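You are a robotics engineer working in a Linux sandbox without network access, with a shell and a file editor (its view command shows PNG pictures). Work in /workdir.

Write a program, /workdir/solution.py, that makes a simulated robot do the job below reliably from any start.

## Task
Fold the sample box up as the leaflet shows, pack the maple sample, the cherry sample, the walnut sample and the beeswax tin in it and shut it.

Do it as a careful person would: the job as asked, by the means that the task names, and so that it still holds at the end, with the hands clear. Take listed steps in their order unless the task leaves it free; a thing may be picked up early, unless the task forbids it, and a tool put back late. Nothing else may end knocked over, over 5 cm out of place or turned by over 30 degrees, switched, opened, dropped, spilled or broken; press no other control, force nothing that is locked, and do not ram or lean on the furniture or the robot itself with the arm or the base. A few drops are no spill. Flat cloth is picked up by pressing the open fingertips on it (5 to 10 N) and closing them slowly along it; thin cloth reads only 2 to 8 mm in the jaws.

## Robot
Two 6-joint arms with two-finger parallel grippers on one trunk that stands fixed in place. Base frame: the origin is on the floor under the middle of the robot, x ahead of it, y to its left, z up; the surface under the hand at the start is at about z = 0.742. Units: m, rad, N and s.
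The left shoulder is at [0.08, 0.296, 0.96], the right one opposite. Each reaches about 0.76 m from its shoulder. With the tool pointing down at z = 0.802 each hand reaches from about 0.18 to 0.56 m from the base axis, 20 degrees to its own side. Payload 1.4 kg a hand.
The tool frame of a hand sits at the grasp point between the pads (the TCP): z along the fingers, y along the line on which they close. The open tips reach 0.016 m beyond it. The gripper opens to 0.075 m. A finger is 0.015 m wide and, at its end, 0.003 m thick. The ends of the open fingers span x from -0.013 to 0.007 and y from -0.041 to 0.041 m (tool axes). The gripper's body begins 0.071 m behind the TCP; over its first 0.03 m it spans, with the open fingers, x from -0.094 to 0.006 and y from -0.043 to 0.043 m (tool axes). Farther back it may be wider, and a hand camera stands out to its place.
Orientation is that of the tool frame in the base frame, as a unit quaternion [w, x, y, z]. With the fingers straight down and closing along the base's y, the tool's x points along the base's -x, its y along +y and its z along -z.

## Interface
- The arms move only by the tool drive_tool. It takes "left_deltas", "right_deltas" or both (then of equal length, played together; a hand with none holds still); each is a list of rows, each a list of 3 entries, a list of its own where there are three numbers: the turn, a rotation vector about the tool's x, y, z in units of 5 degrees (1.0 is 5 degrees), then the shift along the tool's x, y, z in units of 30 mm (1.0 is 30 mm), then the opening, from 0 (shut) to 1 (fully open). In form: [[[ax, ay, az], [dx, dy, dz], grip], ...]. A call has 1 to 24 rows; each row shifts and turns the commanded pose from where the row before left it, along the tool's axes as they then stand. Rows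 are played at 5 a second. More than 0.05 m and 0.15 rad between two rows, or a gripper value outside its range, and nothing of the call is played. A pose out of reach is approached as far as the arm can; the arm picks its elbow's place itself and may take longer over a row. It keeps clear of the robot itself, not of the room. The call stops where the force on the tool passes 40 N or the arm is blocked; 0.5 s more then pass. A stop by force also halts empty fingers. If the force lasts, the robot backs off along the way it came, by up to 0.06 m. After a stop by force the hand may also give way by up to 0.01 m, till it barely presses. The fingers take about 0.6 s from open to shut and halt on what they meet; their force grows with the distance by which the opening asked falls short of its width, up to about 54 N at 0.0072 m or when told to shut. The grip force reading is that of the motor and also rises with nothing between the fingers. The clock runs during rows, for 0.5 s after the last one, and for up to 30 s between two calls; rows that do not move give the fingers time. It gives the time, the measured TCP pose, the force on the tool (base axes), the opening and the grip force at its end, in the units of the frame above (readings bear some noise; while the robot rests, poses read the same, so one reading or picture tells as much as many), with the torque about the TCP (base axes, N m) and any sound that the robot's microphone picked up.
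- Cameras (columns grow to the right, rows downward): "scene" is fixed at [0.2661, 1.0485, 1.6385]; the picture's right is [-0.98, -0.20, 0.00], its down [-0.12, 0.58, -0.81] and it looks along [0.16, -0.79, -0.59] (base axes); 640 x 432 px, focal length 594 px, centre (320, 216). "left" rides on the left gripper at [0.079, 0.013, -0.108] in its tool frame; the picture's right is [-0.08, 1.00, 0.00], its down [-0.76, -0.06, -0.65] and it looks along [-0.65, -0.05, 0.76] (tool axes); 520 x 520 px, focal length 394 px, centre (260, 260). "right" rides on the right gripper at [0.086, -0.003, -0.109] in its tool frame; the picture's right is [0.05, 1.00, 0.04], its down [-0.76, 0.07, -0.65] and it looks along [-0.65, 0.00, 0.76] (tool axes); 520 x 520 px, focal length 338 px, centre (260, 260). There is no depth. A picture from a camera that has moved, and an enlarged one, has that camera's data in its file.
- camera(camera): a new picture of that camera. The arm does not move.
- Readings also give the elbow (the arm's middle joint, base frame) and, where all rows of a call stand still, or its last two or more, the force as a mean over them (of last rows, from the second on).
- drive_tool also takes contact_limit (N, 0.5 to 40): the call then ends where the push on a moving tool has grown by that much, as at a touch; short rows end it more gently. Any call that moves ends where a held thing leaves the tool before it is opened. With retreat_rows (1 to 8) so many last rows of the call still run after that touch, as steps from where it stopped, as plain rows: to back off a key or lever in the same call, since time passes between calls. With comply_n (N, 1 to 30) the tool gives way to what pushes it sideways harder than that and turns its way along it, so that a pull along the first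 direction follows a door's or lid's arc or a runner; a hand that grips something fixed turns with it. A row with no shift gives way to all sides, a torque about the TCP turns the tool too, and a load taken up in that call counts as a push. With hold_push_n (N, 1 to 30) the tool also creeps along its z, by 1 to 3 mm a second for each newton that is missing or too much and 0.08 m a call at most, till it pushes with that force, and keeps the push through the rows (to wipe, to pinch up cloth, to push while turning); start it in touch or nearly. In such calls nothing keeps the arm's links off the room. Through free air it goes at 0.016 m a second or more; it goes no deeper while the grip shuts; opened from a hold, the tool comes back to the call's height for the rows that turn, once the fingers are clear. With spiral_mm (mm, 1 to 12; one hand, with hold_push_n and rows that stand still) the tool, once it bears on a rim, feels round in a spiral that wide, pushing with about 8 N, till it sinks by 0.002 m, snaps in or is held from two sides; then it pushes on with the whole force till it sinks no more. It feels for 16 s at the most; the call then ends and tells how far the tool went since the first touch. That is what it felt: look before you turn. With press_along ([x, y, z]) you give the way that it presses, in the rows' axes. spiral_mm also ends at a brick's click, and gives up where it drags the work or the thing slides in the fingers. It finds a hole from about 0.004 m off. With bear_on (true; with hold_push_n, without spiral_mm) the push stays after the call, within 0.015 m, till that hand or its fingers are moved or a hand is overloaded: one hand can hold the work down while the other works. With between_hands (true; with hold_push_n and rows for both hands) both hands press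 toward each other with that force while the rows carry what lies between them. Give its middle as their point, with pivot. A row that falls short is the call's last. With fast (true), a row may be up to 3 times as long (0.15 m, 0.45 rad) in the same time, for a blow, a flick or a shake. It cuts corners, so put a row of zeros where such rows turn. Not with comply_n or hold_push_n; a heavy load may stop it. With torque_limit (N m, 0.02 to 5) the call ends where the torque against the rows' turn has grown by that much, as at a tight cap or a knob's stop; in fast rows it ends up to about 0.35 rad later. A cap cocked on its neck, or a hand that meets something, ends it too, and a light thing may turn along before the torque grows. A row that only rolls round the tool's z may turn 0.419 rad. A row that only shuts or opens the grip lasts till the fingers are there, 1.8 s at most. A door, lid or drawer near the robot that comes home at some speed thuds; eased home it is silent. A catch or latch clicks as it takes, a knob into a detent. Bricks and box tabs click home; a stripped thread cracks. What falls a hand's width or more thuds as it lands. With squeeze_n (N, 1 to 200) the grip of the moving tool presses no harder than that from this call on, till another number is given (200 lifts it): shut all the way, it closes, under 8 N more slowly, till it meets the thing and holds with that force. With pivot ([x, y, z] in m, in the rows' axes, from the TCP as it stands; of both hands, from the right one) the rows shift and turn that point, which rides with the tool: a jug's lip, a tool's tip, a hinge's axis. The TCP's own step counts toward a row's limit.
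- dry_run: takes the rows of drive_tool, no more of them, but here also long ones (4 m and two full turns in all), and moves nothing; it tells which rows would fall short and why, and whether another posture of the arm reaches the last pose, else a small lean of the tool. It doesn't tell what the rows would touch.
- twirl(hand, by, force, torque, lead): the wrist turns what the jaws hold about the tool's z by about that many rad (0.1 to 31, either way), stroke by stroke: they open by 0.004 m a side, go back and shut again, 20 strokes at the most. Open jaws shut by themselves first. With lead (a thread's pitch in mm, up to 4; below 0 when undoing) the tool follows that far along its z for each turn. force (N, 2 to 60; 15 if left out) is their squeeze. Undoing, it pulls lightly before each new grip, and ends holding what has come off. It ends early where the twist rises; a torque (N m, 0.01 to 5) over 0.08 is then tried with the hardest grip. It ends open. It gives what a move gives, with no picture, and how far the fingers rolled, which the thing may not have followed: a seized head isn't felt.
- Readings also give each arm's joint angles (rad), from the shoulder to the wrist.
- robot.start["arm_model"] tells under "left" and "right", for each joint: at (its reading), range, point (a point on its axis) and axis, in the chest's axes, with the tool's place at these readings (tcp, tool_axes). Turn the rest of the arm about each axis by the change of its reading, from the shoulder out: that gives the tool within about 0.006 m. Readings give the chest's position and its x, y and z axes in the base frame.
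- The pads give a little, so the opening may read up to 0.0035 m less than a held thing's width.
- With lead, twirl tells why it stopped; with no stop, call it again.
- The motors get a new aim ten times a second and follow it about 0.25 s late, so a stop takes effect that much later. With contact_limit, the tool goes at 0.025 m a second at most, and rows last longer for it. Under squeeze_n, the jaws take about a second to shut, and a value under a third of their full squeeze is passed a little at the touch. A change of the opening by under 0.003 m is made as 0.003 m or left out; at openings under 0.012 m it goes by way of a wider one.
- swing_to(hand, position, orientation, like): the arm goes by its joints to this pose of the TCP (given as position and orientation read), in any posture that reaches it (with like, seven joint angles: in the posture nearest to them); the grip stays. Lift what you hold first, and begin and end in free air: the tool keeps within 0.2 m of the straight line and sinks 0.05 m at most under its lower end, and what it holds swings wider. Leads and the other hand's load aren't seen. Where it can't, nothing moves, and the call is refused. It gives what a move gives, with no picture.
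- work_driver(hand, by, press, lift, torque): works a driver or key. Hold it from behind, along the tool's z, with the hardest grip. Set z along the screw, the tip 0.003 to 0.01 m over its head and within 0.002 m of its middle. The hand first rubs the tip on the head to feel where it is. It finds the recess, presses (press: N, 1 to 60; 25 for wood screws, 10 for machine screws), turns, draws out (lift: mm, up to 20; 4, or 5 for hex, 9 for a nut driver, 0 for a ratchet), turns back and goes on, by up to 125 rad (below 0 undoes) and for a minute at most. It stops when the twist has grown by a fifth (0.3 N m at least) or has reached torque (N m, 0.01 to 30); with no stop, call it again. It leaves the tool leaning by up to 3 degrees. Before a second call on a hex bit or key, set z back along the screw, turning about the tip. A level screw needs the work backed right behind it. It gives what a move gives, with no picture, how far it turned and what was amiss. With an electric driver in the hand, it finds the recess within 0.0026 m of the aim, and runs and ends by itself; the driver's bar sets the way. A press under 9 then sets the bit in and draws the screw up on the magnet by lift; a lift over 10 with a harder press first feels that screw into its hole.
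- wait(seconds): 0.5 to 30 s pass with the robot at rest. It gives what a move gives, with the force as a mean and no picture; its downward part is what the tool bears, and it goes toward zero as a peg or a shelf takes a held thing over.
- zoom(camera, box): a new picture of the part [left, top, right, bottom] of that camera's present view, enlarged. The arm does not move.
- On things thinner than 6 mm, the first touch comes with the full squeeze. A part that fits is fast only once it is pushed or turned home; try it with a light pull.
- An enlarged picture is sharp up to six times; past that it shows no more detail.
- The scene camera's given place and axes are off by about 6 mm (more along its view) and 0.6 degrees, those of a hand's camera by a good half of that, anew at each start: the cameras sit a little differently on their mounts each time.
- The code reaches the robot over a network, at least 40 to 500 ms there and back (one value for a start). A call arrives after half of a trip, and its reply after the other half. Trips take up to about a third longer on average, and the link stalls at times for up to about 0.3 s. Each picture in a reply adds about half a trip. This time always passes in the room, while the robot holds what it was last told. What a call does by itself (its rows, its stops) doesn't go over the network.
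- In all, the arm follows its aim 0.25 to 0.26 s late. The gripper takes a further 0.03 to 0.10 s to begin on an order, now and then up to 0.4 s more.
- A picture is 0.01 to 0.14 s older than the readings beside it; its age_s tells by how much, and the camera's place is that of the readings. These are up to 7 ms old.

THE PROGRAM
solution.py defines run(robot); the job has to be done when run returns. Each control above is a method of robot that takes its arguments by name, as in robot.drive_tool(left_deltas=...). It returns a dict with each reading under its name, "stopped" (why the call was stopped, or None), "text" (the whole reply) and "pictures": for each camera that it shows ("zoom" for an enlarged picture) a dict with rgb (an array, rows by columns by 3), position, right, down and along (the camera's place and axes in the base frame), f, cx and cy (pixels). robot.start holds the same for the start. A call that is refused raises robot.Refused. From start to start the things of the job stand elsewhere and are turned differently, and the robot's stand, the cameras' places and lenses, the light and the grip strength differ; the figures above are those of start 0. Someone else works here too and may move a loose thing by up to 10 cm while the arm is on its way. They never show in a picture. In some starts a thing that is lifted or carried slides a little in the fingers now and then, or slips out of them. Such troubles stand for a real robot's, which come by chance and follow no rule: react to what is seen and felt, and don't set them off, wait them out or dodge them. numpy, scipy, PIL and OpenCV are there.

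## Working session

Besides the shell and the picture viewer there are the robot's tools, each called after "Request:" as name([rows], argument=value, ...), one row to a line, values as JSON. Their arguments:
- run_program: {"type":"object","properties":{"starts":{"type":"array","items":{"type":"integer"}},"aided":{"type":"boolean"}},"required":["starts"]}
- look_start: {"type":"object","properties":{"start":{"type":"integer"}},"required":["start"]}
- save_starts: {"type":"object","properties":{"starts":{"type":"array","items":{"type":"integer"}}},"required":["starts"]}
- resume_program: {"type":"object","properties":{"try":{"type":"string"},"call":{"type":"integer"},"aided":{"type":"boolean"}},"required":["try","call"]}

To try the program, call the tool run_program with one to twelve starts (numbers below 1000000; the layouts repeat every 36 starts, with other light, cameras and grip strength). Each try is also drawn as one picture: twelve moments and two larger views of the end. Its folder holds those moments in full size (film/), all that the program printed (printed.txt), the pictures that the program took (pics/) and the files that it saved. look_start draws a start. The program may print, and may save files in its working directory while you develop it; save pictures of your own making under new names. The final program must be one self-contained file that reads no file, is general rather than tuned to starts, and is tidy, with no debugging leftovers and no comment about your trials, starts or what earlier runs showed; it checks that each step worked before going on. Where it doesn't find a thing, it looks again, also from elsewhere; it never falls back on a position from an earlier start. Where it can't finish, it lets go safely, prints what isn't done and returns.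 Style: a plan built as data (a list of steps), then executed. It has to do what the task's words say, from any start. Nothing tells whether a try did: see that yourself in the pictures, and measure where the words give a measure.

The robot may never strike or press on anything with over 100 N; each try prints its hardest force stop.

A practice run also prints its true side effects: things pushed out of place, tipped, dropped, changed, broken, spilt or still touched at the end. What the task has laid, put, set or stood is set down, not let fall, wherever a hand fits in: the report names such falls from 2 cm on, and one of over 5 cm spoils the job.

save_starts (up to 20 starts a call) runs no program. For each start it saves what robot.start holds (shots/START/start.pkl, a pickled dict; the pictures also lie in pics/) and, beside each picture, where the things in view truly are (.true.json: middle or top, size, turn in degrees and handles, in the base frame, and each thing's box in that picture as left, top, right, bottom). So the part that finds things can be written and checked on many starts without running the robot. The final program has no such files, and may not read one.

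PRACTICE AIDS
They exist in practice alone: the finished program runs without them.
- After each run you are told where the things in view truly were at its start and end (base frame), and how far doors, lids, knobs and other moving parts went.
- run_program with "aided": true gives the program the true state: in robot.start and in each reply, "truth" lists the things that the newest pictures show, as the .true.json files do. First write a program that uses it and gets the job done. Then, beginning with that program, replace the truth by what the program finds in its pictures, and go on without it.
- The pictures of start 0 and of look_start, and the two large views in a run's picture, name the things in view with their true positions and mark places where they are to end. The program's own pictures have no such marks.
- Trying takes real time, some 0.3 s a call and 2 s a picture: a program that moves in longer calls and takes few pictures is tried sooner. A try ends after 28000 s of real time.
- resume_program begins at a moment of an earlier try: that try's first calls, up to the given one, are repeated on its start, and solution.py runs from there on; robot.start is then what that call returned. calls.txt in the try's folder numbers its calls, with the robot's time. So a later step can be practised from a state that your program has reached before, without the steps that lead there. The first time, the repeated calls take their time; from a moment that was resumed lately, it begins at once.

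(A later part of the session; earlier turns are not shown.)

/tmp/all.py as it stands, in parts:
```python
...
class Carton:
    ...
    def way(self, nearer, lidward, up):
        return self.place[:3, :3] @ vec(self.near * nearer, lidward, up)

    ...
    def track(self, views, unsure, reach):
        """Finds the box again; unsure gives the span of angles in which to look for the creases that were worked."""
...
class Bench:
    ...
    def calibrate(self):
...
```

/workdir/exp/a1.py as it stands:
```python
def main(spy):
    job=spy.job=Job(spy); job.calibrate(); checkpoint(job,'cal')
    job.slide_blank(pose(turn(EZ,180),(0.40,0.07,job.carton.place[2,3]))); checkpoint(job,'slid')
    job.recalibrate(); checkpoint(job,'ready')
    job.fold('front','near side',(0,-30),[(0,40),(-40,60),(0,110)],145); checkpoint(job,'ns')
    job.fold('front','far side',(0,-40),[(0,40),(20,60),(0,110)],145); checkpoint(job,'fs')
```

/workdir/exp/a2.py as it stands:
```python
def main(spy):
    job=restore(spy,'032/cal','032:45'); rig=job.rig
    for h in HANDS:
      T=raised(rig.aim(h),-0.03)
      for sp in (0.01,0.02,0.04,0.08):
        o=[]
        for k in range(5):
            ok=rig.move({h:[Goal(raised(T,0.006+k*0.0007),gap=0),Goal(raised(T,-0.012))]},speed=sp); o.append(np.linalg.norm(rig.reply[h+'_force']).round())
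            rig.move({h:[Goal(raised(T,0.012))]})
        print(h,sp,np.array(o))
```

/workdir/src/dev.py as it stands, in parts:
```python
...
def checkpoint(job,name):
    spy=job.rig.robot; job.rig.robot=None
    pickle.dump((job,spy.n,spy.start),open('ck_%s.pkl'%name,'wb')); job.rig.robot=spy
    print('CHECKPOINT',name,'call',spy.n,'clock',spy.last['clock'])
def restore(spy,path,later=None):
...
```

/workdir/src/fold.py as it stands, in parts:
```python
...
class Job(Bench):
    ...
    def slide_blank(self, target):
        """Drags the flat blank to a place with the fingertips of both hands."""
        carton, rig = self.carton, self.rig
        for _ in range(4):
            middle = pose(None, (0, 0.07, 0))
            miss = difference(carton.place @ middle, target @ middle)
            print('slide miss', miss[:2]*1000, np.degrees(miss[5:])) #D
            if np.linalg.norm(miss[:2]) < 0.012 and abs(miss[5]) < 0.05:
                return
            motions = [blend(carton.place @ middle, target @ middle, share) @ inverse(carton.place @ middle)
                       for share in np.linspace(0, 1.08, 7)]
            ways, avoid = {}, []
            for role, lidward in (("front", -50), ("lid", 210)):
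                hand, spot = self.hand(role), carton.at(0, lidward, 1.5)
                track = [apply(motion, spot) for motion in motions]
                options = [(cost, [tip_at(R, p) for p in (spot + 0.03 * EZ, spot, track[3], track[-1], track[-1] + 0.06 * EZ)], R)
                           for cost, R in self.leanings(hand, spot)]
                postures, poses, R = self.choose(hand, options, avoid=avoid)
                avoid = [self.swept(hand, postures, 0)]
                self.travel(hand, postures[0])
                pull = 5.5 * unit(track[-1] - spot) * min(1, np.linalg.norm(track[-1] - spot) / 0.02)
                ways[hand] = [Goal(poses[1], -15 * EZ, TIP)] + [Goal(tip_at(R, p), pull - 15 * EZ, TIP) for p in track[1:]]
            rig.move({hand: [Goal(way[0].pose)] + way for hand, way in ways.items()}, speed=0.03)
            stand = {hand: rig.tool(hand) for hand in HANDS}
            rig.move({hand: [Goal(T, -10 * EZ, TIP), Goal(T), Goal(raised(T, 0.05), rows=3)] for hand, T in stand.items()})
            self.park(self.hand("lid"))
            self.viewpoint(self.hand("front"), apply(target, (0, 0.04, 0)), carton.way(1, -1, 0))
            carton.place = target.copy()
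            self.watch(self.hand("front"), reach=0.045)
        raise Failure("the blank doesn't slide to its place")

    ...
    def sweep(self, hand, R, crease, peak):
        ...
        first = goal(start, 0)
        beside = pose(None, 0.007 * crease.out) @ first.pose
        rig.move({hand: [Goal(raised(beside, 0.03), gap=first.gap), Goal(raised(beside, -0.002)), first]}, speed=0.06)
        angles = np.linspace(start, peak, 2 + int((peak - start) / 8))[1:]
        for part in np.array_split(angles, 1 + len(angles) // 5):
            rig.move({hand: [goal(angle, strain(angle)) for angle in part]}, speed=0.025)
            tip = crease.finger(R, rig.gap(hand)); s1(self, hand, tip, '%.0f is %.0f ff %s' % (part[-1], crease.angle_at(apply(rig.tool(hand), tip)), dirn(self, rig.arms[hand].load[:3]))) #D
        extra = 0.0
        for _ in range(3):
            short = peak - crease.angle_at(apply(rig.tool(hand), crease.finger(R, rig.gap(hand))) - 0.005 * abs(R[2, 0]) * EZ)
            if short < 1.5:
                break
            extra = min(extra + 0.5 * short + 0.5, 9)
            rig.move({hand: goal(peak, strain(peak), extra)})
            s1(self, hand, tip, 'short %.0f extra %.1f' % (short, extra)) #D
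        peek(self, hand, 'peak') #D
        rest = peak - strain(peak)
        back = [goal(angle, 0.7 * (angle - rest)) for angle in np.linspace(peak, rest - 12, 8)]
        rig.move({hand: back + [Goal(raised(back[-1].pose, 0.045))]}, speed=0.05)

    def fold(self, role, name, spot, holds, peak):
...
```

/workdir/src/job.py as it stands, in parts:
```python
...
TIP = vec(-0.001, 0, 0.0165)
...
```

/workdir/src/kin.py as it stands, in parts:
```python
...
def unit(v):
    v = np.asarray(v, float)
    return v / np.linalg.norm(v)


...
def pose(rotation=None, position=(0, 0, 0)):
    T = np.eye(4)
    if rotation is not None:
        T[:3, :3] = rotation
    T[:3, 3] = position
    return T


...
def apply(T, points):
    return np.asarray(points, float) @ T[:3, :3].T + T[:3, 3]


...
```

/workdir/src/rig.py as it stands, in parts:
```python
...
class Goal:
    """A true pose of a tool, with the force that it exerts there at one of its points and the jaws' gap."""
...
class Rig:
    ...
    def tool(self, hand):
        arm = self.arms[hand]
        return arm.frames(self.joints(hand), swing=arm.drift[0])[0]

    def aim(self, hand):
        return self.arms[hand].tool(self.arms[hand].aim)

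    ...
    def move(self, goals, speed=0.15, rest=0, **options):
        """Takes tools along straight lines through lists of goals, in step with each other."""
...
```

Request:
run_program(starts=[12], aided=true)

```text
start 12: the program ran to its end; ended at 200 s after 76 calls; force stops 0; side effects: none; picture: runs/036_start12/film.png
truly, at the start (base frame, m): sample box middle [0.47, 0.077, 0.736], turned -169.0 degrees; maple sample middle [0.347, 0.424, 0.743], turned 20.0 degrees; sample box inside top [0.47, 0.075, 0.737], turned -169.0 degrees; cherry sample middle [0.718, 0.369, 0.743], turned -112.0 degrees; walnut sample middle [0.46, 0.465, 0.743], turned 63.0 degrees; beeswax tin middle [0.41, -0.308, 0.743], turned -160.0 degrees; sample box right front ear middle [0.33, 0.159, 0.736], turned to -0.0 degrees (shut 90.0, open 0.0); sample box right back ear middle [0.37, -0.051, 0.736], turned to 0.0 degrees (shut 90.0, open 0.0); sample box right side middle [0.35, 0.054, 0.736], turned to 0.0 degrees (shut 90.0, open 0.0); sample box inner wall middle [0.439, 0.238, 0.736], turned to -0.0 degrees (shut 90.0, open 0.0); sample box wall top middle [0.444, 0.21, 0.736], turned to -0.0 degrees (shut 90.0, open 0.0); sample box front wall middle [0.45, 0.182, 0.736], turned to -0.0 degrees (shut 90.0, open 0.0); sample box right lid wing middle [0.4, -0.153, 0.736], turned to 0.0 degrees (shut 90.0, open 0.0); sample box back wall middle [0.49, -0.029, 0.736], turned to -0.0 degrees (shut 90.0, open 0.0); sample box lid middle [0.509, -0.129, 0.736], turned to 0.0 degrees (shut 90.0, open 0.0); sample box left front ear middle [0.57, 0.205, 0.736], turned to -0.0 degrees (shut 90.0, open 0.0)
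truly, at the end (base frame, m): sample box middle [0.406, 0.069, 0.736], turned -177.0 degrees; maple sample middle [0.347, 0.424, 0.743], turned 20.0 degrees; sample box inside top [0.406, 0.067, 0.737], turned -177.0 degrees; cherry sample middle [0.718, 0.369, 0.743], turned -112.0 degrees; walnut sample middle [0.46, 0.465, 0.743], turned 63.0 degrees; beeswax tin middle [0.41, -0.308, 0.743], turned -160.0 degrees; sample box right side middle [0.284, 0.062, 0.736], turned to 0.0 degrees (shut 90.0, open 0.0); sample box right front ear middle [0.278, 0.169, 0.736], turned to 0.0 degrees (shut 90.0, open 0.0); sample box front wall middle [0.399, 0.176, 0.736], turned to 0.0 degrees (shut 90.0, open 0.0); sample box wall top middle [0.398, 0.205, 0.736], turned to -0.0 degrees (shut 90.0, open 0.0); sample box right back ear middle [0.291, -0.045, 0.736], turned to 0.0 degrees (shut 90.0, open 0.0); sample box inner wall middle [0.396, 0.233, 0.736], turned to -0.0 degrees (shut 90.0, open 0.0); sample box back wall middle [0.412, -0.038, 0.736], turned to -0.0 degrees (shut 90.0, open 0.0); sample box left side middle [0.528, 0.076, 0.736], turned to 0.0 degrees (shut 90.0, open 0.0); sample box left front ear middle [0.521, 0.184, 0.736], turned to 0.0 degrees (shut 90.0, open 0.0); sample box left back ear middle [0.534, -0.03, 0.736], turned to 0.0 degrees (shut 90.0, open 0.0)
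truly, parts that move: sample box right front ear turns from 90 (shut) to 0 (open) degrees: -0 at the start, -0 to -0 on the way, 0 at the end; sample box right back ear turns from 90 (shut) to 0 (open) degrees: 0 at the start, 0 to 0 on the way, 0 at the end; sample box right side turns from 90 (shut) to 0 (open) degrees: 0 at the start, 0 to 0 on the way, 0 at the end; sample box inner wall turns from 90 (shut) to 0 (open) degrees: -0 at the start, -0 to -0 on the way, -0 at the end; sample box wall top turns from 90 (shut) to 0 (open) degrees: -0 at the start, -0 to -0 on the way, -0 at the end; sample box front wall turns from 90 (shut) to 0 (open) degrees: -0 at the start, -0 to -0 on the way, 0 at the end; sample box right lid wing turns from 90 (shut) to 0 (open) degrees: 0 at the start, 0 to 0.1 on the way, 0.1 at the end; sample box back wall turns from 90 (shut) to 0 (open) degrees: -0 at the start, -0 to -0 on the way, -0 at the end
  1. -1.] tilt 0
Traceback (most recent call last):
  File "solution.py", line 1357, in run
    try: main(spy)
         ~~~~^^^^^
  File "solution.py", line 1390, in main
    job.slide_blank(pose(turn(EZ,180),(0.40,0.07,job.carton.place[2,3]))); checkpoint(job,'slid')
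    ~~~~~~~~~~~~~~~^^^^^^^^^^^^^^^^^^^^^^^^^^^^^^^^^^^^^^^^^^^^^^^^^^^^^^
  File "solution.py", line 1231, in slide_blank
    raise Failure("the blank doesn't slide to its place")
sol.Failure: the blank doesn't slide to its place
................................................................................................................................................................................................................................................................................................................................................................................................................................................................................................................................................................................................................................................................................................................................................................................................................................................................................................................................................................................................................................................................................................................................................................................................................................................................................................................................................................................................................................................................................................................................................................................................................................................................................................................................................................................................................................................................................................................................................................................................................................................................................
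```

```bash
cd /workdir && ./out 90 600
```

```text
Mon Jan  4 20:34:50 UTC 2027
/workdir/runs/036_start12
s [ 1. -7. -1.] [-0.2 -0.3 -1.6]; l [ 5. 22. -4.] [2.1 5.1 0.4]; candidates 124
l [3. 3. 5.] [-0.4 -0.3 -0.2]; l [-1.  2. -3.] [ 0.1  0.  -0.3]; l [4. 4. 0.] [ 0.7 -1.3 -0.1]; l [ 2. -4.  2.] [ 0.2 -0.7 -0.1]; l [-2. -9. -4.] [ 0.3  0.3 -0.8]; l [-1. -6.  1.] [-0.1 -0.3 -0.3]; l [ 1. -2.  4.] [-0.   0.   0.4]; r [-17.  -0.  -3.] [-0.2  1.3 -0.8]; candidates 207
r [-3.  1.  1.] [-0.   0.1  0.1]; r [-2. -2. -4.] [-0.3  0.2 -0. ]; r [-5.  8.  7.] [ 0.3 -0.7 -0.3]; r [7. 6. 7.] [-0.2 -0.9 -0.8]; r [-2. -5. -2.] [-0.1  0.2 -0. ]; r [0. 0. 2.] [ 0.  -0.2 -0.1]; r [ 0. -0.  1.] [ 0.1 -0.1 -0.1]; CHECKPOINT cal call 43 clock 105.6
slide miss [-87.1  -8. ] [-10.8]
   choose left cost 0 z [   0.    0. -100.] q [23. 61. 57. 65. 89. -1.]
   choose right cost 2 z [   0.    0. -100.] q [17. 67. 45. 68. 90. 42.]
   choose left cost 14 z [   0.    0. -100.] q [37. 30. 85. 70. 89.  2.]
  [52] watch  fit 529/579 moved [11.  0.] 3.9 err [ 3.  1. -1.] tilt 0
slide miss [-16.2  -0.6] [-3.9]
   choose left cost 0 z [   0.    0. -100.] q [26. 49. 81. 54. 89. -2.]
   choose right cost 0 z [   0.    0. -100.] q [24. 48. 83. 50. 90.  0.]
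   choose left cost 14 z [   0.    0. -100.] q [36. 30. 85. 70. 89. -6.]
  [60] watch  fit 539/585 moved [10.  0.] 3.6 err [ 3.  1. -1.] tilt 0
slide miss [-14.7  -0.2] [-3.6]
   choose left cost 0 z [   0.    0. -100.] q [26. 49. 81. 54. 89. -2.]
   choose right cost 0 z [   0.    0. -100.] q [24. 47. 84. 49. 90.  0.]
   choose left cost 14 z [   0.    0. -100.] q [36. 30. 85. 70. 89. -6.]
  [68] watch  fit 549/595 moved [10. -0.] 3.5 err [ 4.  1. -1.] tilt 0
slide miss [-14.3  -0. ] [-3.5]
   choose left cost 0 z [   0.    0. -100.] q [27. 49. 81. 54. 89. -2.]
   choose right cost 0 z [   0.    0. -100.] q [24. 47. 84. 49. 90.  0.]
   choose left cost 14 z [   0.    0. -100.] q [36. 30. 85. 70. 89. -6.]
  [76] watch  fit 552/599 moved [10.  0.] 3.4 err [ 4.  1. -1.] tilt 0
Traceback (most recent call last):
  File "solution.py", line 1357, in run
    try: main(spy)
         ~~~~^^^^^
  File "solution.py", line 1390, in main
    job.slide_blank(pose(turn(EZ,180),(0.40,0.07,job.carton.place[2,3]))); checkpoint(job,'slid')
    ~~~~~~~~~~~~~~~^^^^^^^^^^^^^^^^^^^^^^^^^^^^^^^^^^^^^^^^^^^^^^^^^^^^^^
  File "solution.py", line 1231, in slide_blank
    raise Failure("the blank doesn't slide to its place")
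sol.Failure: the blank doesn't slide to its place
```

```bash
cd /workdir && python3 - <<'E'
s=open('src/fold.py').read()
s=s.replace("< 0.012 and abs(miss[5]) < 0.05","< 0.015 and abs(miss[5]) < 0.06")
s=s.replace("pull = 5.5 * unit(track[-1] - spot) * min(1, np.linalg.norm(track[-1] - spot) / 0.02)","pull = 6.5 * (track[-1] - spot) / max(0.008, np.linalg.norm(track[-1] - spot))")
s=s.replace("""            stand = {""","""            for _ in range(3):
                lags = {hand: (apply(way[-1].pose, TIP) - apply(rig.tool(hand), TIP)) * (1, 1, 0) for hand, way in ways.items()}
                print('    lags', [l*1000 for l in lags.values()]) #D
                if np.abs(list(lags.values())).max() < 0.005:
                    break
                rig.move({hand: Goal(pose(None, np.clip(lag, -0.02, 0.02)) @ rig.aim(hand), rig.arms[hand].load[:3], TIP)
                          for hand, lag in lags.items()}, speed=0.03)
            stand = {""")
open('src/fold.py','w').write(s)
s=open('exp/a1.py').read()
s=s.replace("job=spy.job=Job(spy); job.calibrate(); checkpoint(job,'cal')","job=restore(spy,'036/cal')")
open('exp/a2.py','w').write(s)
E
./mk a2
```

```text
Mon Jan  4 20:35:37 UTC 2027
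```

Request:
resume_program(try="036_start12", call=43, aided=true)

```text
start 12: the program ran to its end; ended at 296 s after 70 calls; force stops 0; side effects: sample box back is still touched; picture: runs/037_start12/film.png
truly, at the start (base frame, m): sample box middle [0.47, 0.077, 0.736], turned -169.0 degrees; maple sample middle [0.347, 0.424, 0.743], turned 20.0 degrees; sample box inside top [0.47, 0.075, 0.737], turned -169.0 degrees; cherry sample middle [0.718, 0.369, 0.743], turned -112.0 degrees; walnut sample middle [0.46, 0.465, 0.743], turned 63.0 degrees; beeswax tin middle [0.41, -0.308, 0.743], turned -160.0 degrees; sample box right front ear middle [0.33, 0.159, 0.736], turned to -0.0 degrees (shut 90.0, open 0.0); sample box right back ear middle [0.37, -0.051, 0.736], turned to 0.0 degrees (shut 90.0, open 0.0); sample box right side middle [0.35, 0.054, 0.736], turned to 0.0 degrees (shut 90.0, open 0.0); sample box inner wall middle [0.439, 0.238, 0.736], turned to -0.0 degrees (shut 90.0, open 0.0); sample box wall top middle [0.444, 0.21, 0.736], turned to -0.0 degrees (shut 90.0, open 0.0); sample box front wall middle [0.45, 0.182, 0.736], turned to -0.0 degrees (shut 90.0, open 0.0); sample box right lid wing middle [0.4, -0.153, 0.736], turned to 0.0 degrees (shut 90.0, open 0.0); sample box back wall middle [0.49, -0.029, 0.736], turned to -0.0 degrees (shut 90.0, open 0.0); sample box lid middle [0.509, -0.129, 0.736], turned to 0.0 degrees (shut 90.0, open 0.0); sample box left front ear middle [0.57, 0.205, 0.736], turned to -0.0 degrees (shut 90.0, open 0.0)
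truly, at the end (base frame, m): sample box middle [0.398, 0.069, 0.736], turned -177.0 degrees; maple sample middle [0.347, 0.424, 0.743], turned 20.0 degrees; sample box inside top [0.399, 0.068, 0.737], turned -177.0 degrees; cherry sample middle [0.718, 0.369, 0.743], turned -112.0 degrees; walnut sample middle [0.46, 0.465, 0.743], turned 63.0 degrees; beeswax tin middle [0.41, -0.308, 0.743], turned -160.0 degrees; sample box back wall middle [0.404, -0.038, 0.736], turned to -0.0 degrees (shut 90.0, open 0.0); sample box lid middle [0.409, -0.14, 0.736], turned to 0.0 degrees (shut 90.0, open 0.0); sample box left back ear middle [0.526, -0.031, 0.736], turned to 0.0 degrees (shut 90.0, open 0.0); sample box right back ear middle [0.282, -0.044, 0.74], turned to 0.0 degrees (shut 90.0, open 0.0); sample box left lid wing middle [0.521, -0.137, 0.736], turned to 0.1 degrees (shut 90.0, open 0.0); sample box right lid wing middle [0.298, -0.149, 0.736], turned to 0.1 degrees (shut 90.0, open 0.0); sample box left side middle [0.52, 0.075, 0.736], turned to 0.0 degrees (shut 90.0, open 0.0); sample box right side middle [0.277, 0.063, 0.74], turned to 9.7 degrees (shut 90.0, open 0.0); sample box lid flap middle [0.414, -0.237, 0.736], turned to 0.0 degrees (shut 90.0, open 0.0); sample box right front ear middle [0.271, 0.17, 0.74], turned to 0.0 degrees (shut 90.0, open 0.0)
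truly, parts that move: sample box right front ear turns from 90 (shut) to 0 (open) degrees: -0 at the start, -0 to -0 on the way, 0 at the end; sample box right back ear turns from 90 (shut) to 0 (open) degrees: 0 at the start, 0 to 0 on the way, 0 at the end; sample box right side turns from 90 (shut) to 0 (open) degrees: 0 at the start, 0 to 30.2 on the way, 9.7 at the end; sample box inner wall turns from 90 (shut) to 0 (open) degrees: -0 at the start, -0 to -0 on the way, 0 at the end; sample box wall top turns from 90 (shut) to 0 (open) degrees: -0 at the start, -0 to -0 on the way, -0 at the end; sample box front wall turns from 90 (shut) to 0 (open) degrees: -0 at the start, -0 to -0 on the way, 0 at the end; sample box right lid wing turns from 90 (shut) to 0 (open) degrees: 0 at the start, 0 to 0.1 on the way, 0.1 at the end; sample box back wall turns from 90 (shut) to 0 (open) degrees: -0 at the start, -0 to -0 on the way, -0 at the end
   ~~~~~~~~~~~~~~^^^^^^^^^^^^^^^^^^^^^^^^^^^^^^^^^^^^^^^^^^
  File "solution.py", line 1050, in viewpoint
    self.travel(hand, postures[0])
    ~~~~~~~~~~~^^^^^^^^^^^^^^^^^^^
  File "solution.py", line 964, in travel
    self.rig.swing({hand: way})
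    ~~~~~~~~~~~~~~^^^^^^^^^^^^^
  File "solution.py", line 531, in swing
    self.play(paths)
    ~~~~~~~~~^^^^^^^
  File "solution.py", line 485, in play
    raise Failure("an arm was stopped on its way")
sol.Failure: an arm was stopped on its way
................................................................................................................................................................................................................................................................................................................................................................................................................................................................................................................................................................................................................................................................................................................................................................................................................................................................................................................................................................................................................................................................................................................................................................................................................................................................................................................................................................................................................................................................................................................................................................................................................................................................................................................................................................................................................................................................................................................................................................................................................................................................................
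```

```bash
cd /workdir && ./out 90 600
```

```text
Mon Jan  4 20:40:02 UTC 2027
/workdir/runs/037_start12
slide miss [-87.1  -8. ] [-10.8]
   choose left cost 0 z [   0.    0. -100.] q [23. 61. 57. 65. 89. -1.]
   choose right cost 2 z [   0.    0. -100.] q [17. 67. 45. 68. 90. 42.]
    lags [array([2.9, 2.1, 0. ]), array([3.2, 3.4, 0. ])]
   choose left cost 14 z [   0.    0. -100.] q [37. 30. 85. 70. 89.  2.]
  [52] watch  fit 539/596 moved [2. 0.] 3.0 err [ 4.  1. -1.] tilt 0
slide miss [-5.4 -0.1] [-3.]
CHECKPOINT slid call 52 clock 131.2
s [ 0. -0.  1.] [0.  0.1 0. ]; candidates 98
l [ 2. -2. -1.] [-0.2 -0.3 -0.1]; l [-0.  1. -0.] [-0. -0.  0.]; l [-1. -1.  0.] [ 0.1 -0.1 -0. ]; l [ 0. -0. -1.] [0.1 0.  0.1]; l [ 1.  1. -1.] [-0.  -0.   0.1]; l [-0. -0.  0.] [ 0.1 -0.  -0. ]; l [ 1. -1.  2.] [0.5 0.2 0.1]; candidates 177
r [ 1.  1. -0.] [0.1 0.  0. ]; r [-1.  0.  0.] [ 0.   0.1 -0. ]; r [-1.  5. -2.] [ 0.  -0.6 -0.7]; r [-0. -1. -1.] [0.3 0.1 0. ]; r [ 0.  0. -1.] [ 0.1 -0.1 -0. ]; r [-1.  1. -1.] [ 0.1 -0.1 -0. ]; r [ 0.  0. -1.] [ 0.  -0.   0.1]; CHECKPOINT ready call 86 clock 227.7
   choose left cost 0 z [   0.    0. -100.] q [ 47.  29. 115.  40.  89. -41.]
   choose right cost 34 z [  4.2 -64.1 -76.6] q [19. 49. 95. 26. 50. 31.]
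    down l aim [ 86.5 -30.    1.5] is [ 88.2 -30.   -0.1] F [-1.6  0.9 13.7] push [ -0.1  -0.1 -13.8] g70.2
     l aim [156.4 -30.   -2.2] is [158.1 -30.1  -3.3] F [-1.6  0.9 13.7] push [  4.    0.4 -12.9] g70.2
    sq l aim [145.4 -30.   -1.6] is [148.5 -30.7  -3.3] F [ 0.8  0.6 23.2] push [  6.2   0.6 -22.7] g59.0
     pry 7.6 [147.1 -29.7   3.2] 0.0587 15.6
     pry 15.2 [145.4 -28.7   9.8] 0.0583 13.4
     pry 22.799999999999997 [142.6 -28.5  16.4] 0.0576 10.0
     pry 30.4 [139.3 -27.9  21.1] 0.0513 7.5
     pry 38.0 [120.8 -27.3  14.8] 0.0264 0.1
  [102] watch ns=9(9.7)[96/96] fit 422/464 moved [1. 1.] -0.2 err [5. 1. 0.] tilt 0
    47 is 64 ff [-2.4  0.   0.4] l aim [132.6 -30.   22.1] is [135.9 -30.5  77.4] F [ 1.2  0.1 -3.9] push [ -1.9  -1.9 -37.4] g54.1
    85 is 90 ff [-3.3  0.   0.3] l aim [102.4 -30.   36.6] is [ 97.8 -29.5  90.6] F [ 1.6 -1.5  0. ] push [ -4.9  -0.9 -33.8] g34.1
    115 is 113 ff [-5.4  0.  -2.5] l aim [ 81.9 -30.   34.2] is [ 62.7 -27.3  83.6] F [-2.8  4.4  0.5] push [ -7.    0.3 -30.3] g34.1
    145 is 121 ff [-3.8  0.  -5.5] l aim [ 66.6 -30.   22.4] is [ 59.1 -32.5  64.8] F [ 1.8 -1.5  1.1] push [ -5.4   0.2 -29.2] g34.1
    short 24 extra 9.0 l aim [ 66.6 -30.   22.4] is [ 25.1 -23.1  55.3] F [ 5.7 -4.   0.4] push [ -9.1   1.5 -27.2] g34.1
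    short 2 extra 9.0 l aim [ 66.6 -30.   22.4] is [ 25.3 -22.9  55.1] F [ 1.9 -0.9  0.1] push [ -9.1   1.5 -27.1] g34.1
    short 2 extra 9.0 l aim [ 66.6 -30.   22.4] is [ 25.3 -22.9  55.1] F [ 2.5 -0.1 -0.7] push [ -9.1   1.5 -27.1] g34.1
  [111] peak: rs=9.7 box [0.398, 0.069, 0.736] -177.0 tilt 0
   choose left cost 10 z [  0.1 -34.2 -94. ] q [ 45.  31.  84.  84. 102. -41.]
   [113] left hand out of reach, approached as far as the arm can: row 2 (row 2: joint 4 at its end (1 is at the shoulder); short by 0.009 m and 0.035 rad)
Traceback (most recent call last):
  File "solution.py", line 1364, in run
    try: main(spy)
         ~~~~^^^^^
  File "solution.py", line 1399, in main
    job.fold('front','near side',(0,-30),[(0,40),(-40,60),(0,110)],145); checkpoint(job,'ns')
    ~~~~~~~~^^^^^^^^^^^^^^^^^^^^^^^^^^^^^^^^^^^^^^^^^^^^^^^^^^^^^^^^^^^
  File "solution.py", line 1322, in fold
    self.viewpoint(hand, crease.origin, R[:, 0] * (1, 1, 0))
    ~~~~~~~~~~~~~~^^^^^^^^^^^^^^^^^^^^^^^^^^^^^^^^^^^^^^^^^^
  File "solution.py", line 1050, in viewpoint
    self.travel(hand, postures[0])
    ~~~~~~~~~~~^^^^^^^^^^^^^^^^^^^
  File "solution.py", line 964, in travel
    self.rig.swing({hand: way})
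    ~~~~~~~~~~~~~~^^^^^^^^^^^^^
  File "solution.py", line 531, in swing
    self.play(paths)
    ~~~~~~~~~^^^^^^^
  File "solution.py", line 485, in play
    raise Failure("an arm was stopped on its way")
sol.Failure: an arm was stopped on its way
```

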